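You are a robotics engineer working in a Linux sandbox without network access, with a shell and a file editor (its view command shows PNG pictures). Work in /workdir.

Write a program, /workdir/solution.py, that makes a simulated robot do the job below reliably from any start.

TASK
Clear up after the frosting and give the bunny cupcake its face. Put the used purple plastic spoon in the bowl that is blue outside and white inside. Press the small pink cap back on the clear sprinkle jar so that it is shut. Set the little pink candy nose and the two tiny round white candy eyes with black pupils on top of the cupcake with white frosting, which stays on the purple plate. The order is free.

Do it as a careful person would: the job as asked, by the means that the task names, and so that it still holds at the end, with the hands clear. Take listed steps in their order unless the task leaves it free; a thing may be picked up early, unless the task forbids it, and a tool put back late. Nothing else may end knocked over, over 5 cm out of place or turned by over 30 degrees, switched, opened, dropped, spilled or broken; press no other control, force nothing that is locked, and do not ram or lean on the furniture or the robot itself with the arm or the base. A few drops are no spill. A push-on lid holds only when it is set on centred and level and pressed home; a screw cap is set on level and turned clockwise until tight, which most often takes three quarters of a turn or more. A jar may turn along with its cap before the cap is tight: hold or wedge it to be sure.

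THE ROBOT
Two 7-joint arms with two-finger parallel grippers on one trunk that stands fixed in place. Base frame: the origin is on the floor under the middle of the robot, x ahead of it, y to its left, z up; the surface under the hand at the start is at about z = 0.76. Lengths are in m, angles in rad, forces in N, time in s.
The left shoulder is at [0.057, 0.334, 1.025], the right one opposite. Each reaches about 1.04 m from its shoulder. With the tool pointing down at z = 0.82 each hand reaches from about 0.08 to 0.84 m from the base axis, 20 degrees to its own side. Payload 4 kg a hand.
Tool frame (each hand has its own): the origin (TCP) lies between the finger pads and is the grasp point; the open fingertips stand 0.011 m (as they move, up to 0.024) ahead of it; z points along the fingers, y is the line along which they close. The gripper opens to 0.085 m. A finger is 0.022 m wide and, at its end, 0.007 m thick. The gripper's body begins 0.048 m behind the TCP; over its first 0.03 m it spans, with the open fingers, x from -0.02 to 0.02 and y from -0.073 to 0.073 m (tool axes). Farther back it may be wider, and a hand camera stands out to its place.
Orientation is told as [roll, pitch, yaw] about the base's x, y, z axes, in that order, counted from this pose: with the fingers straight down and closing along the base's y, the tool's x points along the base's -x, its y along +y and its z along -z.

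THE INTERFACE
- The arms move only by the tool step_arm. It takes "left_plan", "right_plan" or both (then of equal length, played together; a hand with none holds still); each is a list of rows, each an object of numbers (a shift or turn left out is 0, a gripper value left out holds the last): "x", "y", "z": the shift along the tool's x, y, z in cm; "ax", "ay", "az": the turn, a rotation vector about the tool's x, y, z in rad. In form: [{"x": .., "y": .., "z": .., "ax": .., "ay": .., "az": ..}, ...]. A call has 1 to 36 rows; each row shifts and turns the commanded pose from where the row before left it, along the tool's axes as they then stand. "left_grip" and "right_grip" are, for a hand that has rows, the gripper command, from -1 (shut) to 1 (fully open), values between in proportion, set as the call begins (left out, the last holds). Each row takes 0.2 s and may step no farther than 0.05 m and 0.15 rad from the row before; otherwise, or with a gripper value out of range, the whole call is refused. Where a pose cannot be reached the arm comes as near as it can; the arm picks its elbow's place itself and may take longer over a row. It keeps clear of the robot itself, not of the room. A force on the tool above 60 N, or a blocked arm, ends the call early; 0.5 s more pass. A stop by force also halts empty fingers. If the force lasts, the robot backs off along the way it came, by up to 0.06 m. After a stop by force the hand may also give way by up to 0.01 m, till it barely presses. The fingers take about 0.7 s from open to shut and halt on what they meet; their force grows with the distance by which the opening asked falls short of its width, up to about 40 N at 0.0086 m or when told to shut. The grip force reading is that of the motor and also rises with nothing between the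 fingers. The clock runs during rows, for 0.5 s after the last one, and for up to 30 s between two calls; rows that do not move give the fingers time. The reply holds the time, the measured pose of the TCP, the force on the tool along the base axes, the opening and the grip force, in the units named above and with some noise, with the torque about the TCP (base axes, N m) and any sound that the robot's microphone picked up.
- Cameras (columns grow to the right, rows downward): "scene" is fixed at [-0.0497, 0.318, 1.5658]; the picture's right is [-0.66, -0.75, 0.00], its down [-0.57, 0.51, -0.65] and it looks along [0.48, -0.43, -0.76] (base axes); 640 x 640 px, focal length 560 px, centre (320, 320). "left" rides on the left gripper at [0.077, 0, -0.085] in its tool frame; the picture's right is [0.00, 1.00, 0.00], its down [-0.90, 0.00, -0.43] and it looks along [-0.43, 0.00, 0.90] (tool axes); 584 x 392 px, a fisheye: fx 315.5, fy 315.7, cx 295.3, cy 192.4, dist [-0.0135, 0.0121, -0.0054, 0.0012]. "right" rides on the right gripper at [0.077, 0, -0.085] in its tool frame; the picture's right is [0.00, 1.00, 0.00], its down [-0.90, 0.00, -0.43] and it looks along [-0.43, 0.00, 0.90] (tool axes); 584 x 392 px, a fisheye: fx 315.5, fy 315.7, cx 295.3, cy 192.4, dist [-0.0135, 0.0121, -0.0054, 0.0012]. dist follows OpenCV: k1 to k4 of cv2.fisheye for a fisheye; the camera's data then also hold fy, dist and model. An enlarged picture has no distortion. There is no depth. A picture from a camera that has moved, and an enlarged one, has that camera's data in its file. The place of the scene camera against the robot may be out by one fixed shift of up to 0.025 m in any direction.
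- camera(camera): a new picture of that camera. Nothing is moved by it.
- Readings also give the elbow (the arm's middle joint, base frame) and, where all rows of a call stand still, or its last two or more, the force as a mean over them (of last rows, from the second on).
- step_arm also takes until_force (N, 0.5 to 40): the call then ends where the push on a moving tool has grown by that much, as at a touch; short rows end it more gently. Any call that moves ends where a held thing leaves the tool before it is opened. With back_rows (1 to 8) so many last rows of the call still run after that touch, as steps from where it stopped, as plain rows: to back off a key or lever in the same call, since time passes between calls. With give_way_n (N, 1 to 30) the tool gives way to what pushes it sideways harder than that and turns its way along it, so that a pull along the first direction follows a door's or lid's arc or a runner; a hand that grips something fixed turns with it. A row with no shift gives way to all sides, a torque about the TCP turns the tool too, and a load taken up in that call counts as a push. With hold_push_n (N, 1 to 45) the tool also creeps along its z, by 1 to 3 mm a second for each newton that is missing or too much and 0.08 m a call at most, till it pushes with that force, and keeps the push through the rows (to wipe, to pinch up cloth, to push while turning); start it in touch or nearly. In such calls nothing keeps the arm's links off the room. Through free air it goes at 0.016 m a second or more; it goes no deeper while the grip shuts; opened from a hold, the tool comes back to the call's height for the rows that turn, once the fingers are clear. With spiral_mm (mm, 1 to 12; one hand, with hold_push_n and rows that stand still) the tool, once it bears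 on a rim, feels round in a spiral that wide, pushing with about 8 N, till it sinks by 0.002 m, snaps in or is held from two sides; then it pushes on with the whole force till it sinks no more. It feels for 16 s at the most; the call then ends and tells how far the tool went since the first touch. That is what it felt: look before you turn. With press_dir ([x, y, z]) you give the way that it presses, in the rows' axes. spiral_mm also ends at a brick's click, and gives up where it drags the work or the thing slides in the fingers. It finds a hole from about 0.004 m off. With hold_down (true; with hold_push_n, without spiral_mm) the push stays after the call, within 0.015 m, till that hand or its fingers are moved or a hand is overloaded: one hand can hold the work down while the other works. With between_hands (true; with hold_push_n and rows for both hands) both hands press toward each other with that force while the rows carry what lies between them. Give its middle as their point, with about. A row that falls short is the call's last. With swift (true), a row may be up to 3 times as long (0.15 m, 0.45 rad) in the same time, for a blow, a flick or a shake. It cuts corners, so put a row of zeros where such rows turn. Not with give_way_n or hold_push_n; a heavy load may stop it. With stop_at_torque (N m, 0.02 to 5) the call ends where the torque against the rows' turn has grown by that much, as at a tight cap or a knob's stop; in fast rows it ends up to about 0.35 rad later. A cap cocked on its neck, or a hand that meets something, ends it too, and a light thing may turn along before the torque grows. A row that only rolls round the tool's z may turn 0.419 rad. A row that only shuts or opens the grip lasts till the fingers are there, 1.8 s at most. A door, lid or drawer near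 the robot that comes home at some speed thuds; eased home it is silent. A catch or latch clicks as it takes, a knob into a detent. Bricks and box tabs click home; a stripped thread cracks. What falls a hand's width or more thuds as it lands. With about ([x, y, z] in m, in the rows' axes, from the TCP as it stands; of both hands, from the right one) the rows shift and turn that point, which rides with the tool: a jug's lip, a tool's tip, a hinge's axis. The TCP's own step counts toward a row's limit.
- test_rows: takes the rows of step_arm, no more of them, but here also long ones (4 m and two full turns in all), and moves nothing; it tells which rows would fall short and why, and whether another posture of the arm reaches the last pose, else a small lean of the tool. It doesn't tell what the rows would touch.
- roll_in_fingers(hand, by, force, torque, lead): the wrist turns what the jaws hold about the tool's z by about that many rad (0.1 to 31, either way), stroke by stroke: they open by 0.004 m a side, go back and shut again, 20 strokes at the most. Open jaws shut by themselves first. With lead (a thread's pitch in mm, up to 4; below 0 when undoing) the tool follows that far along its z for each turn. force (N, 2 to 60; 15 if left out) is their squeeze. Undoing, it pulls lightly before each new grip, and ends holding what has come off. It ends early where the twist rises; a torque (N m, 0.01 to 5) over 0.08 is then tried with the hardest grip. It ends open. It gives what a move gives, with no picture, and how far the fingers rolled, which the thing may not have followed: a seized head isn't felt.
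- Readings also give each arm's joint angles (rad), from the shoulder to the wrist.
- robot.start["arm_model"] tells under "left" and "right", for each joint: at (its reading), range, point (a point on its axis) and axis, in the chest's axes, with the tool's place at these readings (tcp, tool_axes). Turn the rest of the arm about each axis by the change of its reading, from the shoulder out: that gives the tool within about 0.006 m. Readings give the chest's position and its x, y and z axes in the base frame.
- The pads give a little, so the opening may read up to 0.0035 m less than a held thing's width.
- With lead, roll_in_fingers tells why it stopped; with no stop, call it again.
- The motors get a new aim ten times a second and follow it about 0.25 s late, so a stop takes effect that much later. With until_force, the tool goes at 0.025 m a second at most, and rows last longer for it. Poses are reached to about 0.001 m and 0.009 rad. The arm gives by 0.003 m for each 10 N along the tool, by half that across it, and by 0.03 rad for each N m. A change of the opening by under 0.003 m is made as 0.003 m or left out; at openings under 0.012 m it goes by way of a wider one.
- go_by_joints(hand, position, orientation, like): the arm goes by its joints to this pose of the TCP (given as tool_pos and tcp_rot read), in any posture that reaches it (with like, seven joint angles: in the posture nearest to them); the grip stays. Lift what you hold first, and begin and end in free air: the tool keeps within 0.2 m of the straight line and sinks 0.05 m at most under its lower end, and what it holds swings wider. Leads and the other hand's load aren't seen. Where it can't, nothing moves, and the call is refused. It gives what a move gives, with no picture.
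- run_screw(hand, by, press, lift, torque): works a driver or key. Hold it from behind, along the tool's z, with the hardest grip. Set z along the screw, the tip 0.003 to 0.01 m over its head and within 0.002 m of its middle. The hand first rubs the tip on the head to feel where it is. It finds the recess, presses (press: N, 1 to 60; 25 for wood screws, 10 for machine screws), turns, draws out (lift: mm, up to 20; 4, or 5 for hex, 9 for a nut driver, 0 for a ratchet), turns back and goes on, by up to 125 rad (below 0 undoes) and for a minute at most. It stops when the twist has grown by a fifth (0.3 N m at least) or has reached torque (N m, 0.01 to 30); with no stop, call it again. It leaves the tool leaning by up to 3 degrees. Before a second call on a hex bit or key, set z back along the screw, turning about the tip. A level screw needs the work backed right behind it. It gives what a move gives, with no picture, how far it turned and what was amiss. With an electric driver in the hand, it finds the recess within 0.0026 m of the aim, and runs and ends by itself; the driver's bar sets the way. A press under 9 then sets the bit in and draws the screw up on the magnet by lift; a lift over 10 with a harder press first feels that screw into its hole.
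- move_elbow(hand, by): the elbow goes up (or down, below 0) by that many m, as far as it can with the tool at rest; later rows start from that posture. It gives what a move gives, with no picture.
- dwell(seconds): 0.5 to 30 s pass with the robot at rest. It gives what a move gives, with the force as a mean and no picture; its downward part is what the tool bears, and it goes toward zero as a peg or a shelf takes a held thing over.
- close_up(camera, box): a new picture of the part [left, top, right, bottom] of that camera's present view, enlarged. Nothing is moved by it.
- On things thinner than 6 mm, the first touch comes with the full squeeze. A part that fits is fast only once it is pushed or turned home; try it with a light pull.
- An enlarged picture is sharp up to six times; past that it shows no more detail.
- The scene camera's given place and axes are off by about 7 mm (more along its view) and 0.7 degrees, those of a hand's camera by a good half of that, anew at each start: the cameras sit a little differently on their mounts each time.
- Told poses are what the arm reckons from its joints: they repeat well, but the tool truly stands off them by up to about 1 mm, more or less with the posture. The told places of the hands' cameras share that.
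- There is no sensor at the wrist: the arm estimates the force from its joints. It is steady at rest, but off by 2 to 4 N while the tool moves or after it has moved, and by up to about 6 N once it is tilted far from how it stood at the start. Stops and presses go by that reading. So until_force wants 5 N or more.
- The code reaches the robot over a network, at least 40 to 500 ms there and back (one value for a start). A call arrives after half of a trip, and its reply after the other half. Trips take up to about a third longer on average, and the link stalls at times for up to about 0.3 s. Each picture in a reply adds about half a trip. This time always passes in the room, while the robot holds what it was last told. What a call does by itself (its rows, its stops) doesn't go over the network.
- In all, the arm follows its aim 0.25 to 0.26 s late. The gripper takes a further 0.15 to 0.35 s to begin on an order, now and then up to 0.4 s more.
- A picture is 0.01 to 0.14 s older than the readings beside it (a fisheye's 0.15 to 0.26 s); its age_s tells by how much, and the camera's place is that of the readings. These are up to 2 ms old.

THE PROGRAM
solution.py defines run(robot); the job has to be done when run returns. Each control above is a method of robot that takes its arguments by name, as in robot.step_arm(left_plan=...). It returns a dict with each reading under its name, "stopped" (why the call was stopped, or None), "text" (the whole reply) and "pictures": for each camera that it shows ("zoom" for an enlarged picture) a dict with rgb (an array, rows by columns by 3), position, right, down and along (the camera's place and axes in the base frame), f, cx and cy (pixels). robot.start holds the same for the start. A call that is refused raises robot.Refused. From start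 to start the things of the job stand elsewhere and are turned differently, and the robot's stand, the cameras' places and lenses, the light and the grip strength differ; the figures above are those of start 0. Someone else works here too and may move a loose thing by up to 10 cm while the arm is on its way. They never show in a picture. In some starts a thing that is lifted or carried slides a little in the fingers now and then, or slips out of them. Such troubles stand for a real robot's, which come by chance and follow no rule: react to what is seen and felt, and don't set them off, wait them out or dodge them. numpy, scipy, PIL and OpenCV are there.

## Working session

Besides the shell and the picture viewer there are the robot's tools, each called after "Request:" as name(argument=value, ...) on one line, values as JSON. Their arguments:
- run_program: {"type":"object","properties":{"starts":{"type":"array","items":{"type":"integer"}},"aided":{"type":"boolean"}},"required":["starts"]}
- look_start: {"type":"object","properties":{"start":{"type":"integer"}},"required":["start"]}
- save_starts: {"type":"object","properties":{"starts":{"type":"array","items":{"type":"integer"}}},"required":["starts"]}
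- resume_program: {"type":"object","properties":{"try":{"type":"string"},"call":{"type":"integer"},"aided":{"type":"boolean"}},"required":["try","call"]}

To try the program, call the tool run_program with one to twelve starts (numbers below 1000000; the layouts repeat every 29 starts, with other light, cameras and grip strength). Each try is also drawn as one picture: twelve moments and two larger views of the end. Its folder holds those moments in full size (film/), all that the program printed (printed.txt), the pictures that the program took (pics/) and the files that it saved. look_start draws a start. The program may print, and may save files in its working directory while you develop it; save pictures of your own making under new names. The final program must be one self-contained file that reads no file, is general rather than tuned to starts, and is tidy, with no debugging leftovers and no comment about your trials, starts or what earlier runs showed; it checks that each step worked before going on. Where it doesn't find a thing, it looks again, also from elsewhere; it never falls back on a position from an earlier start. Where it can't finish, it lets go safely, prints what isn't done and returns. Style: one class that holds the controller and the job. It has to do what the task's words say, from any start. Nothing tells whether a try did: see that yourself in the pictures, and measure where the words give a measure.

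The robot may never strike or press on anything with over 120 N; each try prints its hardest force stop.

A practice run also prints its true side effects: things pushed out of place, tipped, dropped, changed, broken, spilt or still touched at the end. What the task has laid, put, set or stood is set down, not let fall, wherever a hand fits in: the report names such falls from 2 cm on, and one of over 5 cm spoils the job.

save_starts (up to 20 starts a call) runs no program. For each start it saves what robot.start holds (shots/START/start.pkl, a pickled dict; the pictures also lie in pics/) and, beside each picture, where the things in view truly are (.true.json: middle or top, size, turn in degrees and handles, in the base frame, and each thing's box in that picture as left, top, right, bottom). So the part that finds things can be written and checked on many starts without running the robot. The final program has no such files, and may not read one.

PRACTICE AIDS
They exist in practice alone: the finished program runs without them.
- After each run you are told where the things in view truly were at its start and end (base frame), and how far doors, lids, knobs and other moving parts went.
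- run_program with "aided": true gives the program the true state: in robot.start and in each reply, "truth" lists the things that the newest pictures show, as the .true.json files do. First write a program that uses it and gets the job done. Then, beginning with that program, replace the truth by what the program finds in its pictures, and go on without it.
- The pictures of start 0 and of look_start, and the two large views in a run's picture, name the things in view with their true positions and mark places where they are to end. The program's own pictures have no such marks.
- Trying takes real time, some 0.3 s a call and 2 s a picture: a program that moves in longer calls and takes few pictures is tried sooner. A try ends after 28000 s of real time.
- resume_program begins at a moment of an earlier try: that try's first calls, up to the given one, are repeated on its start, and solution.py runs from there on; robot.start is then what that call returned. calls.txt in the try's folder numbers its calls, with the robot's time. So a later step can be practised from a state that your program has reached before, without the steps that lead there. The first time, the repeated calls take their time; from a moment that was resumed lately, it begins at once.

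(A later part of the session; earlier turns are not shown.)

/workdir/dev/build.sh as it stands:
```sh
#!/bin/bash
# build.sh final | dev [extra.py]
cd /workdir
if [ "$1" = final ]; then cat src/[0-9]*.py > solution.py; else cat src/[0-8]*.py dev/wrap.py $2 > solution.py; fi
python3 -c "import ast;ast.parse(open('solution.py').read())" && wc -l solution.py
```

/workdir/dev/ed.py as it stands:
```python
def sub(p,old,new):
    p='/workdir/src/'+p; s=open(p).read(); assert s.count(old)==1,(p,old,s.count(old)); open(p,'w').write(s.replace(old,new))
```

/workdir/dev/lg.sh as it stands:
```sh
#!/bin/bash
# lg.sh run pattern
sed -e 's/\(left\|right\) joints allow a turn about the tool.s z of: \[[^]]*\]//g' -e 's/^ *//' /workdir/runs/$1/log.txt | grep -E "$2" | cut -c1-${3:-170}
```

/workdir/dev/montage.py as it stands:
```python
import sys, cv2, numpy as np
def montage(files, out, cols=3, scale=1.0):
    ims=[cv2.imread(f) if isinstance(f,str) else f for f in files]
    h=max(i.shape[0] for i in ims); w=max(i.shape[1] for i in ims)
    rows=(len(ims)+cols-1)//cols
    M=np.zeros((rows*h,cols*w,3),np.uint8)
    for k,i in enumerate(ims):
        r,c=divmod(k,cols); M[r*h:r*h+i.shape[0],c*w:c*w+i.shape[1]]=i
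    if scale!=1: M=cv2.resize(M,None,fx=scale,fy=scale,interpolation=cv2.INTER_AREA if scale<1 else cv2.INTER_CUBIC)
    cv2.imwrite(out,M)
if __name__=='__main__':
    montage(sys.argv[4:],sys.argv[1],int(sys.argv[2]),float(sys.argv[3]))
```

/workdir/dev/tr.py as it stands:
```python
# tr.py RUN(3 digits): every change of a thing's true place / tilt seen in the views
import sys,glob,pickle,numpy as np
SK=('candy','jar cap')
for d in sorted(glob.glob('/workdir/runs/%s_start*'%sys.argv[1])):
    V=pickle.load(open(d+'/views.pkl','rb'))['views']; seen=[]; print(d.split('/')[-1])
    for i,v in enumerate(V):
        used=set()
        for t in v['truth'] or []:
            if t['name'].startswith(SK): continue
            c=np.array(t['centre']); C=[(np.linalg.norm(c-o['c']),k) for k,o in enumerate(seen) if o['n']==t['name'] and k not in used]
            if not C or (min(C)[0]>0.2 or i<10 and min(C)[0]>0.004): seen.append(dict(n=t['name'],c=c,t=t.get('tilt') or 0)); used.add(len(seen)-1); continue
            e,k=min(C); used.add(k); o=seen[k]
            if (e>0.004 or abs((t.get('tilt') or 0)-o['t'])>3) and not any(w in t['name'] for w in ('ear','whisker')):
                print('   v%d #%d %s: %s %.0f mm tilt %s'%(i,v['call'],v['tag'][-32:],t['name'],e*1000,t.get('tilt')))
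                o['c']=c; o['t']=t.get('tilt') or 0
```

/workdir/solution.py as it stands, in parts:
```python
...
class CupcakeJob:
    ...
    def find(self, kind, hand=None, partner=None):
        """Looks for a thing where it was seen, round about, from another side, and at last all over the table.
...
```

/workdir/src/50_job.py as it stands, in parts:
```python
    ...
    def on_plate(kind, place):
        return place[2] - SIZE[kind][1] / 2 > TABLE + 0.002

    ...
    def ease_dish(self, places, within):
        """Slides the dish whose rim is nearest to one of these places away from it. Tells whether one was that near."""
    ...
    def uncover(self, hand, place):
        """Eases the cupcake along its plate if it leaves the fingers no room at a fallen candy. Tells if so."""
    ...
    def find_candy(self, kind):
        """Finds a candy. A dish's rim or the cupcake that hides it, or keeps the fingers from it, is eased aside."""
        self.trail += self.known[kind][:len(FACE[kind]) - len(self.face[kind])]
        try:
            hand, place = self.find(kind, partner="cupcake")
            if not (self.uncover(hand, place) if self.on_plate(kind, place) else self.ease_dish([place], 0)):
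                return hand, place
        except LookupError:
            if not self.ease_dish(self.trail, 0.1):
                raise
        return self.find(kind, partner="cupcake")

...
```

```bash
cd /workdir/dev; for s in 312 314; do echo == $s; ./lg.sh 047_start$s '!!|> uncover|> search|> grasp|> move_dish|> slide|> add_candy|heard|< measure .*(nose|None)|> lose' 150; done; python3 tr.py 047 | cut -c1-250
```

```text
== 312
> grasp left cap [0.3809 0.1898 0.7775 1.6348 0.0000] 0.0500
> lose
#65 l t125.6 n4 [0.5968 0.2033 0.8910] F [-3.7, 1.9, 21.6] w 0.0211 g1.9 heard: snap
> add_candy nose
< measure [0.3029 -0.0729 0.8020] ERR[cupcake] mm [ 0.9 -0.9] z 0.789 tilt None cpu0.0
< measure [0.5330 -0.0342 0.7625] ERR[nose] mm [ 0.  -0.2] z 0.762 tilt 0 cpu0.2
< measure [0.5331 -0.0340 0.7625] ERR[nose] mm [0.1 0. ] z 0.762 tilt 0 cpu0.2
> grasp right nose [0.5330 -0.0331 0.7842 3.2024 0.0000] 0.0060
> lose
!! RuntimeError stopped in row 9 (right hand): the held thing left the tool; the commanded pose is now the measured one
!! RuntimeError stopped in row 9 (right hand): the held thing left the tool; the commanded pose is now the measured one
> add_candy nose
< measure [0.3046 -0.0730 0.8020] ERR[cupcake] mm [ 2.6 -1. ] z 0.789 tilt None cpu0.0
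> search_plate right nose
> uncover right [0.4004 -0.1120 0.7625]
< measure [0.4021 -0.1126 0.7625] ERR[nose] mm [ 0.1 -1.6] z 0.762 tilt 0 cpu0.2
> move_dish plate [-0.0371 0.0083 0.0049]
> slide right [0.3093 -0.1401 0.7640] [-0.0371 0.0083 0.0000]
< measure [0.2761 -0.0673 0.8020] ERR[cupcake] mm [ 1.1 -1.3] z 0.789 tilt None cpu0.0
< measure [0.4025 -0.1124 0.7625] ERR[nose] mm [ 0.5 -1.4] z 0.762 tilt 0 cpu0.2
< measure [0.4017 -0.1125 0.7625] ERR[nose] mm [-0.3 -1.5] z 0.762 tilt 0 cpu0.2
> grasp right nose [0.4014 -0.1117 0.7842 3.5083 0.0000] 0.0060
< measure [0.2768 -0.0665 0.8020] ERR[cupcake] mm [ 1.8 -0.5] z 0.789 tilt None cpu0.1
> lose
< measure [0.2764 -0.0670 0.8020] ERR[cupcake] mm [ 1.4 -1. ] z 0.789 tilt None cpu0.0
> add_candy eye
> grasp left eye [0.5594 0.0433 0.7842 3.1173 0.0000] 0.0078
< measure None  cpu0.2
< measure [0.2766 -0.0699 0.8020] ERR[cupcake] mm [ 1.6 -3.9] z 0.789 tilt None cpu0.1
> lose
< measure [0.2753 -0.0677 0.8020] ERR[cupcake] mm [ 0.3 -1.7] z 0.789 tilt None cpu0.0
> add_candy eye
> grasp left eye [0.6018 0.1107 0.7842 2.4566 0.0000] 0.0078
< measure None  cpu0.2
< measure [0.2757 -0.0667 0.8020] ERR[cupcake] mm [ 0.7 -0.7] z 0.789 tilt None cpu0.1
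> lose
< measure [0.2754 -0.0677 0.8020] ERR[cupcake] mm [ 0.4 -1.7] z 0.789 tilt None cpu0.0
> slide right [0.3760 -0.5027 0.7650] [0.0500 0.0500 0.0000]
> grasp right spoon [0.3858 -0.4392 0.7837 2.8233 0.0000] 0.0030
> lose
== 314
> grasp left cap [0.3796 0.1912 0.7775 1.6341 0.0000] 0.0500
> lose
!! RuntimeError stopped in row 9 (left hand): the held thing left the tool; the commanded pose is now the measured one
!! RuntimeError stopped in row 9 (left hand): the held thing left the tool; the commanded pose is now the measured one
< measure None  cpu0.2
> grasp left cap [0.4496 0.2058 0.7775 2.8303 0.0000] 0.0500
> lose
#79 l t155.1 n4 [0.5876 0.0249 0.8902] F [-2.7, 0.6, 13.8] w 0.0204 g1.4 heard: snap
> add_candy nose
< measure [0.3025 0.0033 0.8020] ERR[cupcake] mm [ 0.5 -0.7] z 0.789 tilt None cpu0.0
< measure [0.4037 0.1424 0.7625] ERR[nose] mm [-0.3 -0.6] z 0.762 tilt 0 cpu0.2
< measure [0.4040 0.1424 0.7625] ERR[nose] mm [-0.  -0.6] z 0.762 tilt 0 cpu0.2
> grasp left nose [0.4043 0.1432 0.7842 2.7415 0.0000] 0.0060
< measure [0.3048 -0.0003 0.8020] ERR[cupcake] mm [ 2.8 -4.3] z 0.789 tilt None cpu0.1
> lose
< measure [0.3021 0.0033 0.8020] ERR[cupcake] mm [ 0.1 -0.7] z 0.789 tilt None cpu0.0
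> add_candy eye
> grasp left eye [0.4763 0.1102 0.7842 2.6541 0.0000] 0.0078
> lose
> grasp left eye [0.4762 0.1103 0.7842 2.6541 0.0000] 0.0077
< measure None  cpu0.2
< measure [0.3029 0.0036 0.8020] ERR[cupcake] mm [ 0.9 -0.4] z 0.789 tilt None cpu0.1
> lose
< measure [0.3026 0.0036 0.8020] ERR[cupcake] mm [ 0.6 -0.4] z 0.789 tilt None cpu0.0
> add_candy eye
> grasp left eye [0.6035 0.1580 0.7842 3.7301 0.0000] 0.0078
< measure None  cpu0.2
< measure [0.3037 -0.0001 0.8020] ERR[cupcake] mm [ 1.7 -4.1] z 0.789 tilt None cpu0.1
> lose
< measure [0.3018 0.0033 0.8020] ERR[cupcake] mm [-0.2 -0.7] z 0.789 tilt None cpu0.0
> grasp right spoon [0.3742 -0.3170 0.7837 3.6161 0.0000] 0.0030
> lose
047_start302
   v52 #150 stow_spoon/find/peer: plastic spoon 76 mm tilt 33
047_start309
   v21 #56 shut_jar/press_cap: sprinkle jar 4 mm tilt 0
   v53 #157 stow_spoon/find/peer: plastic spoon 73 mm tilt 30
047_start310
   v21 #58 shut_jar/press_cap: sprinkle jar 6 mm tilt 0
   v50 #146 add_candy/move_dish/survey: cereal bowl 39 mm tilt 0
   v89 #250 stow_spoon/move_dish/survey: cereal bowl 33 mm tilt 0
   v107 #291 stow_spoon/find/peer: plastic spoon 75 mm tilt 30
047_start311
   v21 #56 shut_jar/press_cap: sprinkle jar 4 mm tilt 0
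   v54 #137 add_candy/move_dish/survey: frosted cupcake 27 mm tilt None
   v54 #137 add_candy/move_dish/survey: plastic plate 33 mm tilt 0
   v80 #202 stow_spoon/find/peer: plastic spoon 74 mm tilt 31
047_start312
   v21 #58 shut_jar/press_cap: sprinkle jar 4 mm tilt 0
   v37 #108 add_candy/move_dish/survey: frosted cupcake 28 mm tilt None
   v45 #120 add_candy/move_dish/survey: plastic plate 35 mm tilt 0
   v76 #206 stow_spoon/find/peer: plastic spoon 70 mm tilt 0
   v78 #217 stow_spoon/bring_over/measure: plastic spoon 168 mm tilt 30
   v79 #224 stow_spoon/find/peer: plastic spoon 77 mm tilt 33
047_start313
   v52 #148 stow_spoon/find/peer: plastic spoon 77 mm tilt 31
047_start314
   v29 #73 shut_jar/press_cap: sprinkle jar 4 mm tilt 0
   v61 #177 stow_spoon/bring_over/measure: plastic spoon 196 mm tilt 30
   v62 #184 stow_spoon/find/peer: plastic spoon 74 mm tilt 30
047_start315
   v21 #59 shut_jar/press_cap: sprinkle jar 6 mm tilt 0
   v55 #164 stow_spoon/find/peer: plastic spoon 75 mm tilt 30
047_start316
   v20 #49 shut_jar/press_cap: sprinkle jar 4 mm tilt 0
   v52 #153 stow_spoon/find/peer: plastic spoon 75 mm tilt 30
047_start317
   v20 #48 shut_jar/press_cap: sprinkle jar 4 mm tilt 0
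   v52 #150 stow_spoon/find/peer: plastic spoon 76 mm tilt 31
047_start318
   v20 #50 shut_jar/press_cap: sprinkle jar 4 mm tilt 0
   v60 #165 stow_spoon/find/peer: plastic spoon 74 mm tilt 30
047_start341
   v20 #51 shut_jar/press_cap: sprinkle jar 4 mm tilt 0
   v60 #168 stow_spoon/find/peer: plastic spoon 76 mm tilt 31
```

View /workdir/runs/047_start312/film.png

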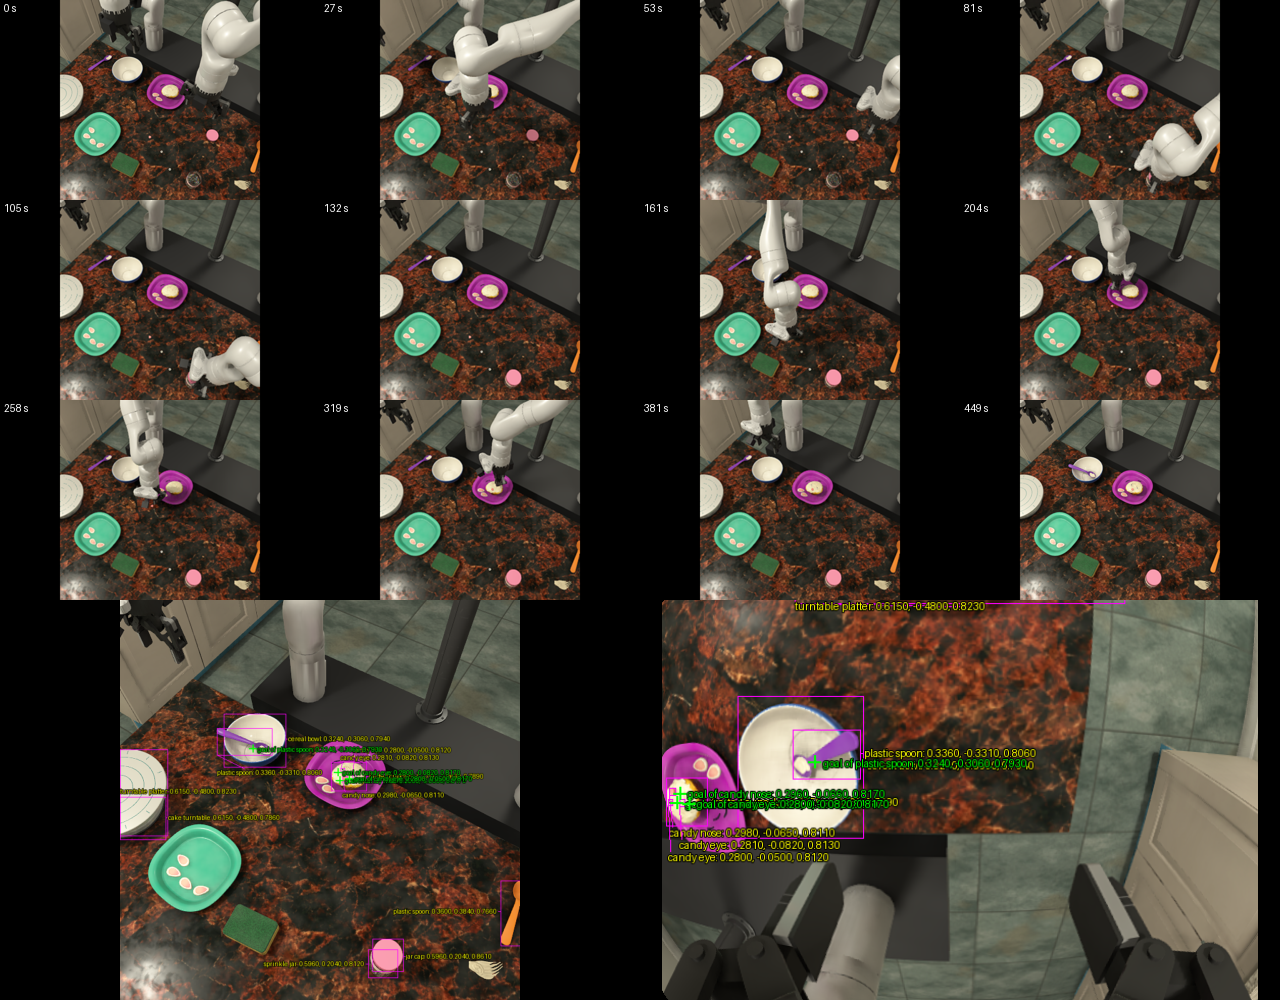

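```bash
cd /workdir/dev; python3 - <<'E'
from ed import sub
sub('50_job.py','''        try:
            hand, place = self.find(kind, partner="cupcake")
            if not (self.uncover(hand, place) if self.on_plate(kind, place) else self.ease_dish([place], 0)):
''','''        margin = 0.02 if np.isfinite(self.shunned) else 0  # more room after a grip has failed
        try:
            hand, place = self.find(kind, partner="cupcake")
            if not (self.uncover(hand, place) if self.on_plate(kind, place) else self.ease_dish([place], margin)):
''')
E
./build.sh final; awk 'length>120' ../solution.py; python3 -m pyflakes ../solution.py 2>&1 | head; cp ../solution.py final_v2.py; rm -rf ../src_v2; cp -r ../src ../src_v2; python3 -c "print([n%29 for n in range(4060,4072)])"
```

```text
1500 solution.py
python3.13: No module named pyflakes
[0, 1, 2, 3, 4, 5, 6, 7, 8, 9, 10, 11]
```

Request:
run_program(starts=[4060,4061,4062,4063,4064,4065,4066,4067,4068,4069,4070,4071])

```text
start 4060: the program ran to its end; ended at 264 s after 146 calls; force stops 0; side effects: none; picture: runs/048_start4060/film.png
truly, at the start (base frame, m): plastic spoon middle [0.295, -0.181, 0.766], turned 63.0 degrees; cereal bowl middle [0.518, -0.15, 0.794], turned 90.0 degrees; sprinkle jar middle [0.346, 0.171, 0.812], turned -173.0 degrees; candy nose middle [0.575, 0.167, 0.762], turned 112.0 degrees; frosted cupcake middle [0.355, 0.019, 0.789]; candy eye middle [0.474, 0.249, 0.762], turned -170.0 degrees; candy eye middle [0.541, 0.056, 0.762], turned -127.0 degrees; golden syrup bottle flip lid middle [0.57, 0.5, 0.931], turned to -0.0 degrees (shut 0.0, open 150.0); jar cap middle [0.38, 0.24, 0.765], turned 90.0 degrees; golden syrup bottle middle [0.57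, 0.5, 0.843], turned 110.0 degrees; sugar bunny ear middle [0.395, -0.039, 0.765], turned 114.0 degrees; sugar bunny ear middle [0.407, -0.012, 0.765], turned 98.0 degrees; liquorice whisker middle [0.331, -0.043, 0.764], turned 150.0 degrees; plastic plate middle [0.353, 0.0, 0.77], turned 93.0 degrees; plastic spoon middle [0.413, 0.475, 0.766], turned -174.0 degrees; liquorice whisker middle [0.319, -0.018, 0.764], turned 120.0 degrees
truly, at the end (base frame, m): plastic spoon middle [0.525, -0.176, 0.807], turned 108.0 degrees; cereal bowl middle [0.518, -0.15, 0.794], turned 90.0 degrees; sprinkle jar middle [0.348, 0.167, 0.812], turned -173.0 degrees; candy nose middle [0.378, 0.019, 0.811], turned 112.0 degrees; frosted cupcake middle [0.355, 0.019, 0.789]; candy eye middle [0.359, 0.004, 0.812], turned -75.0 degrees; candy eye middle [0.361, 0.034, 0.812], turned -124.0 degrees; turntable platter middle [0.615, -0.43, 0.823], turned to 0.0 degrees (shut 0.0, open 360.0); jar cap middle [0.348, 0.167, 0.861], turned 94.0 degrees; cake turntable middle [0.615, -0.43, 0.786], turned 90.0 degrees
truly, parts that move: golden syrup bottle flip lid turns from 0 (shut) to 150 (open) degrees: -0 at the start, -0 to -0 on the way, -0 at the end; turntable platter turns from 0 (shut) to 360 (open) degrees: 0 at the start, 0 to 0 on the way, 0 at the end

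start 4061: the program ran to its end; ended at 352 s after 176 calls; force stops 0; side effects: none; picture: runs/048_start4061/film.png
truly, at the start (base frame, m): plastic spoon middle [0.522, -0.38, 0.766], turned 8.0 degrees; cereal bowl middle [0.562, -0.25, 0.794], turned 90.0 degrees; sprinkle jar middle [0.408, 0.055, 0.812], turned -70.0 degrees; candy nose middle [0.593, 0.152, 0.762], turned 168.0 degrees; frosted cupcake middle [0.399, -0.081, 0.789]; candy eye middle [0.712, 0.178, 0.762], turned 156.0 degrees; jar cap middle [0.43, 0.14, 0.765], turned 90.0 degrees; sugar bunny ear middle [0.439, -0.139, 0.765], turned 114.0 degrees; liquorice whisker middle [0.375, -0.143, 0.764], turned 150.0 degrees; plastic plate middle [0.397, -0.1, 0.77], turned 93.0 degrees; sugar bunny ear middle [0.451, -0.112, 0.765], turned 98.0 degrees; liquorice whisker middle [0.363, -0.118, 0.764], turned 120.0 degrees; golden syrup bottle flip lid middle [0.62, 0.4, 0.931], turned to -0.0 degrees (shut 0.0, open 150.0); plastic spoon middle [0.457, 0.375, 0.766], turned -174.0 degrees; golden syrup bottle middle [0.62, 0.4, 0.843], turned 110.0 degrees
truly, at the end (base frame, m): plastic spoon middle [0.555, -0.222, 0.806], turned -75.0 degrees; cereal bowl middle [0.562, -0.25, 0.794], turned 90.0 degrees; sprinkle jar middle [0.411, 0.052, 0.812], turned -70.0 degrees; candy nose middle [0.422, -0.081, 0.811], turned 166.0 degrees; frosted cupcake middle [0.399, -0.081, 0.789]; candy eye middle [0.405, -0.065, 0.812], turned 124.0 degrees; candy eye middle [0.404, -0.096, 0.812], turned 170.0 degrees; plain cupcake in a blue case middle [0.39, 0.554, 0.801]; golden syrup bottle flip lid middle [0.62, 0.4, 0.931], turned to -0.0 degrees (shut 0.0, open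 150.0); plastic spoon middle [0.457, 0.375, 0.766], turned -174.0 degrees; plain cupcake in a pink case middle [0.5, 0.63, 0.801]; cooling rack middle [0.5, 0.59, 0.769], turned 180.0 degrees; golden syrup bottle middle [0.62, 0.4, 0.843], turned 110.0 degrees; plain cupcake in a yellow case middle [0.61, 0.551, 0.802]; turntable platter middle [0.665, -0.53, 0.823], turned to 0.0 degrees (shut 0.0, open 360.0); cake turntable middle [0.665, -0.53, 0.786], turned 90.0 degrees
truly, parts that move: golden syrup bottle flip lid turns from 0 (shut) to 150 (open) degrees: -0 at the start, -0 to -0 on the way, -0 at the end; turntable platter turns from 0 (shut) to 360 (open) degrees: 0 at the start, 0 to 0 on the way, 0 at the end
At the nose: the nose has been moved, or is hidden from this side

start 4062: the program ran to its end; ended at 314 s after 152 calls; force stops 0; side effects: none; picture: runs/048_start4062/film.png
truly, at the start (base frame, m): plastic spoon middle [0.396, -0.376, 0.766], turned -75.0 degrees; cereal bowl middle [0.56, -0.25, 0.794], turned 90.0 degrees; sprinkle jar middle [0.394, 0.26, 0.812], turned -150.0 degrees; candy nose middle [0.374, -0.217, 0.762], turned 90.0 degrees; frosted cupcake middle [0.397, -0.081, 0.789]; candy eye middle [0.582, -0.129, 0.762], turned -9.0 degrees; jar cap middle [0.43, 0.14, 0.765], turned 90.0 degrees; liquorice whisker middle [0.373, -0.143, 0.764], turned 150.0 degrees; sugar bunny ear middle [0.437, -0.139, 0.765], turned 114.0 degrees; plastic plate middle [0.395, -0.1, 0.77], turned 93.0 degrees; liquorice whisker middle [0.361, -0.118, 0.764], turned 120.0 degrees; sugar bunny ear middle [0.449, -0.112, 0.765], turned 98.0 degrees; liquorice whisker middle [0.34, -0.094, 0.764],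 turned 90.0 degrees; golden syrup bottle flip lid middle [0.62, 0.4, 0.931], turned to -0.0 degrees (shut 0.0, open 150.0); plastic spoon middle [0.455, 0.375, 0.766], turned -174.0 degrees; golden syrup bottle middle [0.62, 0.4, 0.843], turned 110.0 degrees
truly, at the end (base frame, m): plastic spoon middle [0.555, -0.223, 0.807], turned -79.0 degrees; cereal bowl middle [0.56, -0.25, 0.794], turned 90.0 degrees; sprinkle jar middle [0.394, 0.255, 0.812], turned -150.0 degrees; candy nose middle [0.419, -0.08, 0.811], turned 91.0 degrees; frosted cupcake middle [0.397, -0.081, 0.789]; candy eye middle [0.404, -0.096, 0.812], turned -57.0 degrees; candy eye middle [0.402, -0.065, 0.812], turned 145.0 degrees; jar cap middle [0.394, 0.255, 0.861], turned 94.0 degrees; golden syrup bottle flip lid middle [0.62, 0.4, 0.931], turned to -0.0 degrees (shut 0.0, open 150.0); plastic spoon middle [0.455, 0.375, 0.766], turned -174.0 degrees; cooling rack middle [0.5, 0.59, 0.769], turned -180.0 degrees; golden syrup bottle middle [0.62, 0.4, 0.843], turned 110.0 degrees; plain cupcake in a yellow case middle [0.609, 0.551, 0.802]; turntable platter middle [0.665, -0.53, 0.823], turned to 0.0 degrees (shut 0.0, open 360.0); liquorice whisker middle [0.373, -0.143, 0.764], turned 150.0 degrees; sugar bunny ear middle [0.437, -0.139, 0.765], turned 114.0 degrees
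truly, parts that move: golden syrup bottle flip lid turns from 0 (shut) to 150 (open) degrees: -0 at the start, -0 to -0 on the way, -0 at the end; turntable platter turns from 0 (shut) to 360 (open) degrees: 0 at the start, 0 to 0 on the way, 0 at the end

start 4063: the program ran to its end; ended at 298 s after 152 calls; force stops 0; side effects: none; picture: runs/048_start4063/film.png
truly, at the start (base frame, m): plastic spoon middle [0.466, -0.508, 0.766], turned -103.0 degrees; cereal bowl middle [0.565, -0.293, 0.794], turned 90.0 degrees; sprinkle jar middle [0.356, 0.061, 0.812], turned 21.0 degrees; candy nose middle [0.724, -0.061, 0.762], turned -2.0 degrees; frosted cupcake middle [0.402, -0.124, 0.789]; jar cap middle [0.48, 0.14, 0.765], turned 90.0 degrees; sugar bunny ear middle [0.442, -0.182, 0.765], turned 114.0 degrees; liquorice whisker middle [0.378, -0.186, 0.764], turned 150.0 degrees; sugar bunny ear middle [0.454, -0.155, 0.765], turned 98.0 degrees; plastic plate middle [0.4, -0.143, 0.77], turned 93.0 degrees; liquorice whisker middle [0.366, -0.161, 0.764], turned 120.0 degrees; liquorice whisker middle [0.346, -0.137, 0.764], turned 90.0 degrees; plastic spoon middle [0.46, 0.332, 0.766], turned -174.0 degrees; golden syrup bottle flip lid middle [0.67, 0.4, 0.931], turned to -0.0 degrees (shut 0.0, open 150.0); plastic plate middle [0.745, -0.283, 0.77], turned 86.0 degrees; turntable platter middle [0.715, -0.53, 0.823], turned to 0.0 degrees (shut 0.0, open 360.0)
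truly, at the end (base frame, m): plastic spoon middle [0.572, -0.266, 0.806], turned -108.0 degrees; cereal bowl middle [0.565, -0.293, 0.794], turned 90.0 degrees; sprinkle jar middle [0.356, 0.057, 0.812], turned 23.0 degrees; candy nose middle [0.426, -0.122, 0.81], turned 6.0 degrees; frosted cupcake middle [0.402, -0.124, 0.789]; candy eye middle [0.409, -0.138, 0.812], turned 85.0 degrees; candy eye middle [0.406, -0.109, 0.812], turned 83.0 degrees; plain cupcake in a blue case middle [0.44, 0.555, 0.801]; plastic spoon middle [0.46, 0.332, 0.766], turned -174.0 degrees; golden syrup bottle flip lid middle [0.67, 0.4, 0.931], turned to -0.0 degrees (shut 0.0, open 150.0); plain cupcake in a pink case middle [0.549, 0.63, 0.801]; cooling rack middle [0.55, 0.59, 0.769], turned -180.0 degrees; golden syrup bottle middle [0.67, 0.4, 0.843], turned 110.0 degrees; plain cupcake in a yellow case middle [0.659, 0.551, 0.802]; liquorice whisker middle [0.378, -0.186, 0.764], turned 150.0 degrees; sugar bunny ear middle [0.442, -0.182, 0.765], turned 114.0 degrees
truly, parts that move: golden syrup bottle flip lid turns from 0 (shut) to 150 (open) degrees: -0 at the start, -0 to -0 on the way, -0 at the end; turntable platter turns from 0 (shut) to 360 (open) degrees: 0 at the start, 0 to 0 on the way, 0 at the end

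start 4064: the program ran to its end; ended at 329 s after 155 calls; force stops 0; side effects: none; picture: runs/048_start4064/film.png
truly, at the start (base frame, m): plastic spoon middle [0.353, -0.277, 0.766], turned -125.0 degrees; cereal bowl middle [0.544, -0.2, 0.794], turned 90.0 degrees; sprinkle jar middle [0.648, 0.265, 0.812], turned -85.0 degrees; candy nose middle [0.614, 0.208, 0.762], turned 3.0 degrees; frosted cupcake middle [0.381, -0.031, 0.789]; candy eye middle [0.657, 0.119, 0.762], turned -160.0 degrees; golden syrup bottle flip lid middle [0.57, 0.45, 0.931], turned to -0.0 degrees (shut 0.0, open 150.0); golden syrup bottle middle [0.57, 0.45, 0.843], turned 110.0 degrees; jar cap middle [0.38, 0.19, 0.765], turned 90.0 degrees; plastic spoon middle [0.439, 0.425, 0.766], turned -174.0 degrees; plastic plate middle [0.379, -0.05, 0.77], turned 93.0 degrees; liquorice whisker middle [0.357, -0.093, 0.764], turned 150.0 degrees; sugar bunny ear middle [0.421, -0.089, 0.765], turned 114.0 degrees; liquorice whisker middle [0.324, -0.044, 0.764], turned 90.0 degrees; sugar bunny ear middle [0.433, -0.062, 0.765], turned 98.0 degrees; ramekin middle [0.675, 0.395, 0.783], turned 90.0 degrees
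truly, at the end (base frame, m): plastic spoon middle [0.56, -0.177, 0.806], turned -125.0 degrees; cereal bowl middle [0.544, -0.2, 0.794], turned 90.0 degrees; sprinkle jar middle [0.648, 0.262, 0.812], turned -86.0 degrees; candy nose middle [0.406, -0.031, 0.81], turned 2.0 degrees; frosted cupcake middle [0.381, -0.031, 0.789]; candy eye middle [0.386, -0.048, 0.813], turned -140.0 degrees; candy eye middle [0.387, -0.014, 0.812], turned -98.0 degrees; golden syrup bottle flip lid middle [0.57, 0.45, 0.931], turned to -0.0 degrees (shut 0.0, open 150.0); plain cupcake in a blue case middle [0.34, 0.605, 0.801]; plastic spoon middle [0.439, 0.425, 0.766], turned -174.0 degrees; golden syrup bottle middle [0.57, 0.45, 0.843], turned 110.0 degrees; cooling rack middle [0.45, 0.64, 0.769], turned -180.0 degrees; plain cupcake in a pink case middle [0.449, 0.68, 0.801]; turntable platter middle [0.615, -0.48, 0.823], turned to 0.0 degrees (shut 0.0, open 360.0); plain cupcake in a yellow case middle [0.559, 0.601, 0.802]; cake turntable middle [0.615, -0.48, 0.786], turned 90.0 degrees
truly, parts that move: golden syrup bottle flip lid turns from 0 (shut) to 150 (open) degrees: -0 at the start, -0 to -0 on the way, -0 at the end; turntable platter turns from 0 (shut) to 360 (open) degrees: 0 at the start, 0 to 0 on the way, 0 at the end

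start 4065: the program ran to its end; ended at 273 s after 150 calls; force stops 0; side effects: none; picture: runs/048_start4065/film.png
truly, at the start (base frame, m): plastic spoon middle [0.487, -0.32, 0.766], turned 39.0 degrees; cereal bowl middle [0.489, -0.153, 0.794], turned -98.0 degrees; sprinkle jar middle [0.469, 0.398, 0.812], turned 113.0 degrees; candy nose middle [0.58, 0.053, 0.762], turned 8.0 degrees; frosted cupcake middle [0.352, 0.063, 0.789]; candy eye middle [0.476, 0.183, 0.762], turned -87.0 degrees; candy eye middle [0.373, 0.19, 0.762], turned 34.0 degrees; golden syrup bottle flip lid middle [0.62, 0.5, 0.931], turned to -0.0 degrees (shut 0.0, open 150.0); sugar bunny ear middle [0.392, 0.005, 0.765], turned 114.0 degrees; liquorice whisker middle [0.328, 0.001, 0.764], turned 150.0 degrees; plastic plate middle [0.35, 0.044, 0.77], turned 93.0 degrees; sugar bunny ear middle [0.404, 0.032, 0.765], turned 98.0 degrees; liquorice whisker middle [0.316, 0.026, 0.764], turned 120.0 degrees; jar cap middle [0.43, 0.24, 0.765], turned 90.0 degrees; golden syrup bottle middle [0.62, 0.5, 0.843], turned 110.0 degrees; plastic spoon middle [0.41, 0.519, 0.766], turned -174.0 degrees
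truly, at the end (base frame, m): plastic spoon middle [0.495, -0.179, 0.808], turned 108.0 degrees; cereal bowl middle [0.489, -0.153, 0.794], turned -98.0 degrees; sprinkle jar middle [0.469, 0.401, 0.812], turned 114.0 degrees; candy nose middle [0.375, 0.062, 0.811], turned 29.0 degrees; frosted cupcake middle [0.352, 0.063, 0.789]; candy eye middle [0.356, 0.046, 0.813], turned -164.0 degrees; candy eye middle [0.358, 0.078, 0.812], turned 58.0 degrees; jar cap middle [0.469, 0.401, 0.861], turned 90.0 degrees; plastic spoon middle [0.41, 0.519, 0.766], turned -174.0 degrees; plain cupcake in a blue case middle [0.389, 0.655, 0.801]; cooling rack middle [0.5, 0.69, 0.769], turned -180.0 degrees; turntable platter middle [0.665, -0.43, 0.823], turned to 0.0 degrees (shut 0.0, open 360.0); cake turntable middle [0.665, -0.43, 0.786], turned 90.0 degrees
truly, parts that move: golden syrup bottle flip lid turns from 0 (shut) to 150 (open) degrees: -0 at the start, -0 to -0 on the way, -0 at the end; turntable platter turns from 0 (shut) to 360 (open) degrees: 0 at the start, 0 to 0 on the way, 0 at the end

start 4066: the program ran to its end; ended at 285 s after 156 calls; force stops 0; side effects: none; picture: runs/048_start4066/film.png
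truly, at the start (base frame, m): plastic spoon middle [0.381, -0.454, 0.766], turned -122.0 degrees; cereal bowl middle [0.515, -0.276, 0.794], turned 90.0 degrees; sprinkle jar middle [0.615, 0.217, 0.812], turned -84.0 degrees; candy nose middle [0.488, -0.096, 0.762], turned -45.0 degrees; frosted cupcake middle [0.352, -0.107, 0.789]; candy eye middle [0.531, 0.031, 0.762], turned 10.0 degrees; sugar bunny ear middle [0.392, -0.165, 0.765], turned 114.0 degrees; jar cap middle [0.43, 0.19, 0.765], turned 90.0 degrees; sugar bunny ear middle [0.404, -0.138, 0.765], turned 98.0 degrees; liquorice whisker middle [0.328, -0.169, 0.764], turned 150.0 degrees; plastic plate middle [0.35, -0.126, 0.77], turned 93.0 degrees; liquorice whisker middle [0.316, -0.144, 0.764], turned 120.0 degrees; turntable platter middle [0.665, -0.48, 0.823], turned to 0.0 degrees (shut 0.0, open 360.0); plastic plate middle [0.695, -0.266, 0.77], turned 86.0 degrees; sugar bunny ear middle [0.698, -0.304, 0.765], turned -100.0 degrees; liquorice whisker middle [0.296, -0.12, 0.764], turned 90.0 degrees
truly, at the end (base frame, m): plastic spoon middle [0.529, -0.251, 0.806], turned -122.0 degrees; cereal bowl middle [0.515, -0.276, 0.794], turned 89.0 degrees; sprinkle jar middle [0.615, 0.212, 0.812], turned -85.0 degrees; candy nose middle [0.376, -0.107, 0.811], turned -39.0 degrees; frosted cupcake middle [0.352, -0.107, 0.789]; candy eye middle [0.357, -0.123, 0.813], turned 73.0 degrees; candy eye middle [0.359, -0.091, 0.812], turned -31.0 degrees; plain cupcake in a blue case middle [0.39, 0.605, 0.801]; plastic spoon middle [0.41, 0.349, 0.766], turned -174.0 degrees; golden syrup bottle middle [0.62, 0.45, 0.843], turned 110.0 degrees; cooling rack middle [0.5, 0.64, 0.769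], turned -180.0 degrees; plain cupcake in a pink case middle [0.499, 0.68, 0.801]; plain cupcake in a yellow case middle [0.609, 0.601, 0.802]; turntable platter middle [0.665, -0.48, 0.823], turned to 0.0 degrees (shut 0.0, open 360.0); cake turntable middle [0.665, -0.48, 0.786], turned 90.0 degrees; jar cap middle [0.615, 0.212, 0.861], turned 93.0 degrees
truly, parts that move: turntable platter turns from 0 (shut) to 360 (open) degrees: 0 at the start, 0 to 0 on the way, 0 at the end; golden syrup bottle flip lid turns from 0 (shut) to 150 (open) degrees: -0 at the start, -0 to -0 on the way, -0 at the end

start 4067: the program ran to its end; ended at 350 s after 170 calls; force stops 0; side effects: none; picture: runs/048_start4067/film.png
truly, at the start (base frame, m): plastic spoon middle [0.408, -0.302, 0.766], turned 23.0 degrees; cereal bowl middle [0.515, -0.124, 0.794], turned 90.0 degrees; sprinkle jar middle [0.726, 0.337, 0.812], turned 66.0 degrees; candy nose middle [0.53, 0.106, 0.762], turned 101.0 degrees; frosted cupcake middle [0.352, 0.045, 0.789]; candy eye middle [0.353, 0.228, 0.762], turned 113.0 degrees; sugar bunny ear middle [0.392, -0.013, 0.765], turned 114.0 degrees; plastic plate middle [0.35, 0.026, 0.77], turned 93.0 degrees; sugar bunny ear middle [0.404, 0.014, 0.765], turned 98.0 degrees; liquorice whisker middle [0.316, 0.008, 0.764], turned 120.0 degrees; jar cap middle [0.43, 0.24, 0.765], turned 90.0 degrees; golden syrup bottle flip lid middle [0.62, 0.5, 0.931], turned to -0.0 degrees (shut 0.0, open 150.0)
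truly, at the end (base frame, m): plastic spoon middle [0.502, -0.1, 0.807], turned -62.0 degrees; cereal bowl middle [0.515, -0.124, 0.794], turned 90.0 degrees; sprinkle jar middle [0.727, 0.333, 0.812], turned 66.0 degrees; candy nose middle [0.376, 0.044, 0.811], turned 166.0 degrees; frosted cupcake middle [0.352, 0.045, 0.789]; candy eye middle [0.358, 0.06, 0.812], turned 31.0 degrees; candy eye middle [0.357, 0.03, 0.812], turned 149.0 degrees; plastic spoon middle [0.41, 0.501, 0.766], turned -174.0 degrees; golden syrup bottle flip lid middle [0.62, 0.5, 0.931], turned to -0.0 degrees (shut 0.0, open 150.0); golden syrup bottle middle [0.62, 0.5, 0.843], turned 110.0 degrees; cooling rack middle [0.5, 0.69, 0.769], turned -180.0 degrees; plain cupcake in a pink case middle [0.499, 0.73, 0.801]; turntable platter middle [0.665, -0.43, 0.823], turned to 0.0 degrees (shut 0.0, open 360.0); plain cupcake in a yellow case middle [0.609, 0.651, 0.802]; cake turntable middle [0.665, -0.43, 0.786], turned 90.0 degrees; jar cap middle [0.727, 0.333, 0.861], turned 93.0 degrees
truly, parts that move: golden syrup bottle flip lid turns from 0 (shut) to 150 (open) degrees: -0 at the start, -0 to -0 on the way, -0 at the end; turntable platter turns from 0 (shut) to 360 (open) degrees: 0 at the start, 0 to 0 on the way, 0 at the end
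At the nose: stopped in row 4 (left hand): the held thing left the tool; the commanded pose is now the measured one

start 4068: the program ran to its end; ended at 353 s after 157 calls; force stops 0; side effects: none; picture: runs/048_start4068/film.png
truly, at the start (base frame, m): plastic spoon middle [0.43, -0.424, 0.766], turned 28.0 degrees; cereal bowl middle [0.515, -0.208, 0.794], turned 90.0 degrees; sprinkle jar middle [0.544, 0.303, 0.812], turned 164.0 degrees; candy nose middle [0.514, 0.147, 0.762], turned -90.0 degrees; frosted cupcake middle [0.352, -0.039, 0.789]; candy eye middle [0.678, 0.131, 0.762], turned 99.0 degrees; candy eye middle [0.487, 0.199, 0.762], turned 87.0 degrees; golden syrup bottle flip lid middle [0.62, 0.4, 0.931], turned to -0.0 degrees (shut 0.0, open 150.0); golden syrup bottle middle [0.62, 0.4, 0.843], turned 110.0 degrees; plastic spoon middle [0.41, 0.417, 0.766], turned -174.0 degrees; plain cupcake in a yellow case middle [0.609, 0.551, 0.802]; ramekin middle [0.725, 0.345, 0.783], turned 90.0 degrees; plain cupcake in a blue case middle [0.39, 0.555, 0.801]; sugar bunny ear middle [0.392, -0.097, 0.765], turned 114.0 degrees; sugar bunny ear middle [0.404, -0.07, 0.765], turned 98.0 degrees; jar cap middle [0.43, 0.14, 0.765], turned 90.0 degrees
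truly, at the end (base frame, m): plastic spoon middle [0.518, -0.234, 0.808], turned 100.0 degrees; cereal bowl middle [0.515, -0.208, 0.794], turned 90.0 degrees; sprinkle jar middle [0.548, 0.299, 0.812], turned 164.0 degrees; candy nose middle [0.375, -0.04, 0.811], turned -92.0 degrees; frosted cupcake middle [0.352, -0.039, 0.789]; candy eye middle [0.359, -0.024, 0.812], turned 64.0 degrees; candy eye middle [0.356, -0.055, 0.813], turned 120.0 degrees; plastic spoon middle [0.41, 0.417, 0.766], turned -174.0 degrees; plain cupcake in a pink case middle [0.499, 0.63, 0.801]; jar cap middle [0.548, 0.299, 0.861], turned 107.0 degrees; cooling rack middle [0.5, 0.59, 0.769], turned -180.0 degrees; golden syrup bottle middle [0.62, 0.4, 0.843], turned 110.0 degrees; plain cupcake in a yellow case middle [0.609, 0.551, 0.802]; turntable platter middle [0.665, -0.53, 0.823], turned to 0.0 degrees (shut 0.0, open 360.0); cake turntable middle [0.665, -0.53, 0.786], turned 90.0 degrees
truly, parts that move: golden syrup bottle flip lid turns from 0 (shut) to 150 (open) degrees: -0 at the start, -0 to -0 on the way, -0 at the end; turntable platter turns from 0 (shut) to 360 (open) degrees: 0 at the start, 0 to 0 on the way, 0 at the end

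start 4069: the program ran to its end; ended at 349 s after 165 calls; force stops 0; side effects: none; picture: runs/048_start4069/film.png
truly, at the start (base frame, m): plastic spoon middle [0.39, -0.275, 0.766], turned 161.0 degrees; cereal bowl middle [0.631, -0.2, 0.794], turned 90.0 degrees; sprinkle jar middle [0.523, 0.275, 0.812], turned 93.0 degrees; candy nose middle [0.65, 0.084, 0.762], turned 62.0 degrees; frosted cupcake middle [0.468, -0.031, 0.789]; jar cap middle [0.48, 0.19, 0.765], turned 90.0 degrees; golden syrup bottle flip lid middle [0.67, 0.45, 0.931], turned to -0.0 degrees (shut 0.0, open 150.0); liquorice whisker middle [0.444, -0.093, 0.764], turned 150.0 degrees; liquorice whisker middle [0.432, -0.068, 0.764], turned 120.0 degrees; sugar bunny ear middle [0.508, -0.089, 0.765], turned 114.0 degrees; plastic plate middle [0.466, -0.05, 0.77], turned 93.0 degrees; liquorice whisker middle [0.411, -0.044, 0.764], turned 90.0 degrees; plastic spoon middle [0.526, 0.425, 0.766], turned -174.0 degrees; sugar bunny ear middle [0.52, -0.062, 0.765], turned 98.0 degrees; golden syrup bottle middle [0.67, 0.45, 0.843], turned 110.0 degrees; ramekin middle [0.775, 0.395, 0.783], turned 90.0 degrees
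truly, at the end (base frame, m): plastic spoon middle [0.658, -0.207, 0.807], turned 164.0 degrees; cereal bowl middle [0.631, -0.2, 0.794], turned 90.0 degrees; sprinkle jar middle [0.524, 0.272, 0.812], turned 92.0 degrees; candy nose middle [0.489, -0.028, 0.813], turned 65.0 degrees; frosted cupcake middle [0.468, -0.031, 0.789]; candy eye middle [0.455, -0.018, 0.812], turned 83.0 degrees; candy eye middle [0.481, -0.048, 0.812], turned 117.0 degrees; plain cupcake in a blue case middle [0.44, 0.605, 0.801]; jar cap middle [0.524, 0.272, 0.861], turned 90.0 degrees; plastic spoon middle [0.526, 0.425, 0.766], turned -174.0 degrees; golden syrup bottle flip lid middle [0.67, 0.45, 0.931], turned to -0.0 degrees (shut 0.0, open 150.0); cooling rack middle [0.55, 0.64, 0.769], turned -180.0 degrees; plain cupcake in a pink case middle [0.549, 0.68, 0.801]; golden syrup bottle middle [0.67, 0.45, 0.843], turned 110.0 degrees; plain cupcake in a yellow case middle [0.659, 0.601, 0.802]; turntable platter middle [0.715, -0.48, 0.823], turned to 0.0 degrees (shut 0.0, open 360.0)
truly, parts that move: golden syrup bottle flip lid turns from 0 (shut) to 150 (open) degrees: -0 at the start, -0 to -0 on the way, -0 at the end; turntable platter turns from 0 (shut) to 360 (open) degrees: 0 at the start, 0 to 0 on the way, 0 at the end

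start 4070: the program ran to its end; ended at 398 s after 169 calls; force stops 0; side effects: none; picture: runs/048_start4070/film.png
truly, at the start (base frame, m): plastic spoon middle [0.337, -0.48, 0.766], turned 9.0 degrees; cereal bowl middle [0.391, -0.308, 0.794], turned -71.0 degrees; sprinkle jar middle [0.615, 0.179, 0.812], turned -54.0 degrees; candy nose middle [0.6, 0.094, 0.762], turned -16.0 degrees; frosted cupcake middle [0.302, -0.042, 0.789]; candy eye middle [0.702, 0.131, 0.762], turned 83.0 degrees; candy eye middle [0.533, 0.096, 0.762], turned -94.0 degrees; jar cap middle [0.38, 0.24, 0.765], turned 90.0 degrees; sugar bunny ear middle [0.342, -0.1, 0.765], turned 114.0 degrees; sugar bunny ear middle [0.354, -0.073, 0.765], turned 98.0 degrees; golden syrup bottle flip lid middle [0.57, 0.5, 0.931], turned to -0.0 degrees (shut 0.0, open 150.0); plastic plate middle [0.3, -0.061, 0.77], turned 93.0 degrees; liquorice whisker middle [0.278, -0.104, 0.764], turned 150.0 degrees; liquorice whisker middle [0.266, -0.079, 0.764], turned 120.0 degrees; plastic spoon middle [0.36, 0.414, 0.766], turned -174.0 degrees; plastic plate middle [0.645, -0.201, 0.77], turned 86.0 degrees
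truly, at the end (base frame, m): plastic spoon middle [0.39, -0.335, 0.807], turned 89.0 degrees; cereal bowl middle [0.391, -0.308, 0.794], turned -71.0 degrees; sprinkle jar middle [0.615, 0.175, 0.812], turned -56.0 degrees; candy nose middle [0.328, -0.042, 0.81], turned -16.0 degrees; frosted cupcake middle [0.302, -0.042, 0.789]; candy eye middle [0.306, -0.026, 0.812], turned 57.0 degrees; candy eye middle [0.307, -0.059, 0.813], turned -134.0 degrees; plastic spoon middle [0.36, 0.414, 0.766], turned -174.0 degrees; golden syrup bottle middle [0.57, 0.5, 0.843], turned 110.0 degrees; turntable platter middle [0.615, -0.43, 0.823], turned to 0.0 degrees (shut 0.0, open 360.0); cooling rack middle [0.45, 0.69, 0.769], turned -180.0 degrees; plain cupcake in a yellow case middle [0.559, 0.651, 0.802]; plain cupcake in a pink case middle [0.449, 0.73, 0.801]; cake turntable middle [0.615, -0.43, 0.786], turned 90.0 degrees; jar cap middle [0.615, 0.175, 0.861], turned 90.0 degrees
truly, parts that move: golden syrup bottle flip lid turns from 0 (shut) to 150 (open) degrees: -0 at the start, -0 to -0 on the way, -0 at the end; turntable platter turns from 0 (shut) to 360 (open) degrees: 0 at the start, 0 to 0 on the way, 0 at the end
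At the nose: the nose has been moved, or is hidden from this side

start 4071: the program ran to its end; ended at 371 s after 179 calls; force stops 0; side effects: none; picture: runs/048_start4071/film.png
truly, at the start (base frame, m): plastic spoon middle [0.475, -0.588, 0.766], turned -163.0 degrees; cereal bowl middle [0.515, -0.329, 0.794], turned 90.0 degrees; sprinkle jar middle [0.544, 0.045, 0.812], turned -154.0 degrees; candy nose middle [0.63, -0.128, 0.762], turned 135.0 degrees; frosted cupcake middle [0.352, -0.16, 0.789]; jar cap middle [0.43, 0.14, 0.765], turned 90.0 degrees; plastic spoon middle [0.41, 0.296, 0.766], turned -174.0 degrees; sugar bunny ear middle [0.392, -0.218, 0.765], turned 114.0 degrees; liquorice whisker middle [0.328, -0.222, 0.764], turned 150.0 degrees; sugar bunny ear middle [0.404, -0.191, 0.765], turned 98.0 degrees; plastic plate middle [0.35, -0.179, 0.77], turned 93.0 degrees; golden syrup bottle flip lid middle [0.62, 0.4, 0.931], turned to -0.0 degrees (shut 0.0, open 150.0); liquorice whisker middle [0.296, -0.173, 0.764], turned 90.0 degrees; golden syrup bottle middle [0.62, 0.4, 0.843], turned 110.0 degrees; sponge middle [0.735, -0.134, 0.776]
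truly, at the end (base frame, m): plastic spoon middle [0.542, -0.32, 0.807], turned -163.0 degrees; cereal bowl middle [0.515, -0.329, 0.794], turned 90.0 degrees; sprinkle jar middle [0.545, 0.041, 0.812], turned -155.0 degrees; candy nose middle [0.375, -0.159, 0.811], turned 139.0 degrees; frosted cupcake middle [0.352, -0.16, 0.789]; candy eye middle [0.359, -0.176, 0.812], turned 94.0 degrees; candy eye middle [0.357, -0.146, 0.812], turned 35.0 degrees; plain cupcake in a blue case middle [0.39, 0.555, 0.801]; golden syrup bottle flip lid middle [0.62, 0.4, 0.931], turned to -0.0 degrees (shut 0.0, open 150.0); plain cupcake in a pink case middle [0.499, 0.63, 0.801]; cooling rack middle [0.5, 0.59, 0.769], turned -180.0 degrees; plastic spoon middle [0.41, 0.296, 0.766], turned -174.0 degrees; golden syrup bottle middle [0.62, 0.4, 0.843], turned 110.0 degrees; plain cupcake in a yellow case middle [0.609, 0.551, 0.802]; turntable platter middle [0.665, -0.53, 0.823], turned to 0.0 degrees (shut 0.0, open 360.0); liquorice whisker middle [0.328, -0.222, 0.764], turned 150.0 degrees
truly, parts that move: golden syrup bottle flip lid turns from 0 (shut) to 150 (open) degrees: -0 at the start, -0 to -0 on the way, -0 at the end; turntable platter turns from 0 (shut) to 360 (open) degrees: 0 at the start, 0 to 0 on the way, 0 at the end
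At the eye: the eye has been moved, or is hidden from this side
```

```bash
cd /workdir; ls runs/048_start4069/pics | grep png | tr '\n' ' '; ls runs/048_start4069/film; python3 - <<'E'
import sys; sys.path.insert(0,'/workdir/dev')
import cv2,glob
from montage import montage
ims=[]
for s in (4061,4063,4064,4071,4069,4067):
    f=cv2.imread('/workdir/runs/048_start%d/film.png'%s); im=f[600:1000,120:520].copy(); cv2.putText(im,str(s),(3,16),0,0.6,(0,255,255),2); ims.append(im)
montage(ims,'/workdir/tmp/m1.png',3,1)
E
```

```text
000_left.png 000_right.png 000_scene.png 005_left.png 006_right.png 009_left.png 010_right.png 013_left.png 014_right.png 017_left.png 018_right.png 020_left.png 021_right.png 024_zoom.png 025_zoom.png 029_left.png 031_zoom.png 032_zoom.png 034_left.png 035_zoom.png 040_zoom.png 049_zoom.png 053_zoom.png 065_zoom.png 079_right.png 080_zoom.png 081_right.png 086_left.png 087_zoom.png 089_zoom.png 098_left.png 104_left.png 105_zoom.png 106_left.png 108_left.png 109_zoom.png 112_zoom.png 121_zoom.png 125_left.png 130_left.png 131_zoom.png 132_left.png 135_left.png 136_zoom.png 138_zoom.png 147_zoom.png 158_zoom.png 162_left.png 167_left.png 168_zoom.png 169_left.png 173_right.png 174_right.png 176_right.png 178_right.png 189_right.png 197_right.png 198_right.png 00_0s.png
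01_20s.png
02_50s.png
03_74s.png
04_90s.png
05_110s.png
06_133s.png
07_165s.png
08_196s.png
09_252s.png
10_308s.png
11_349s.png
```

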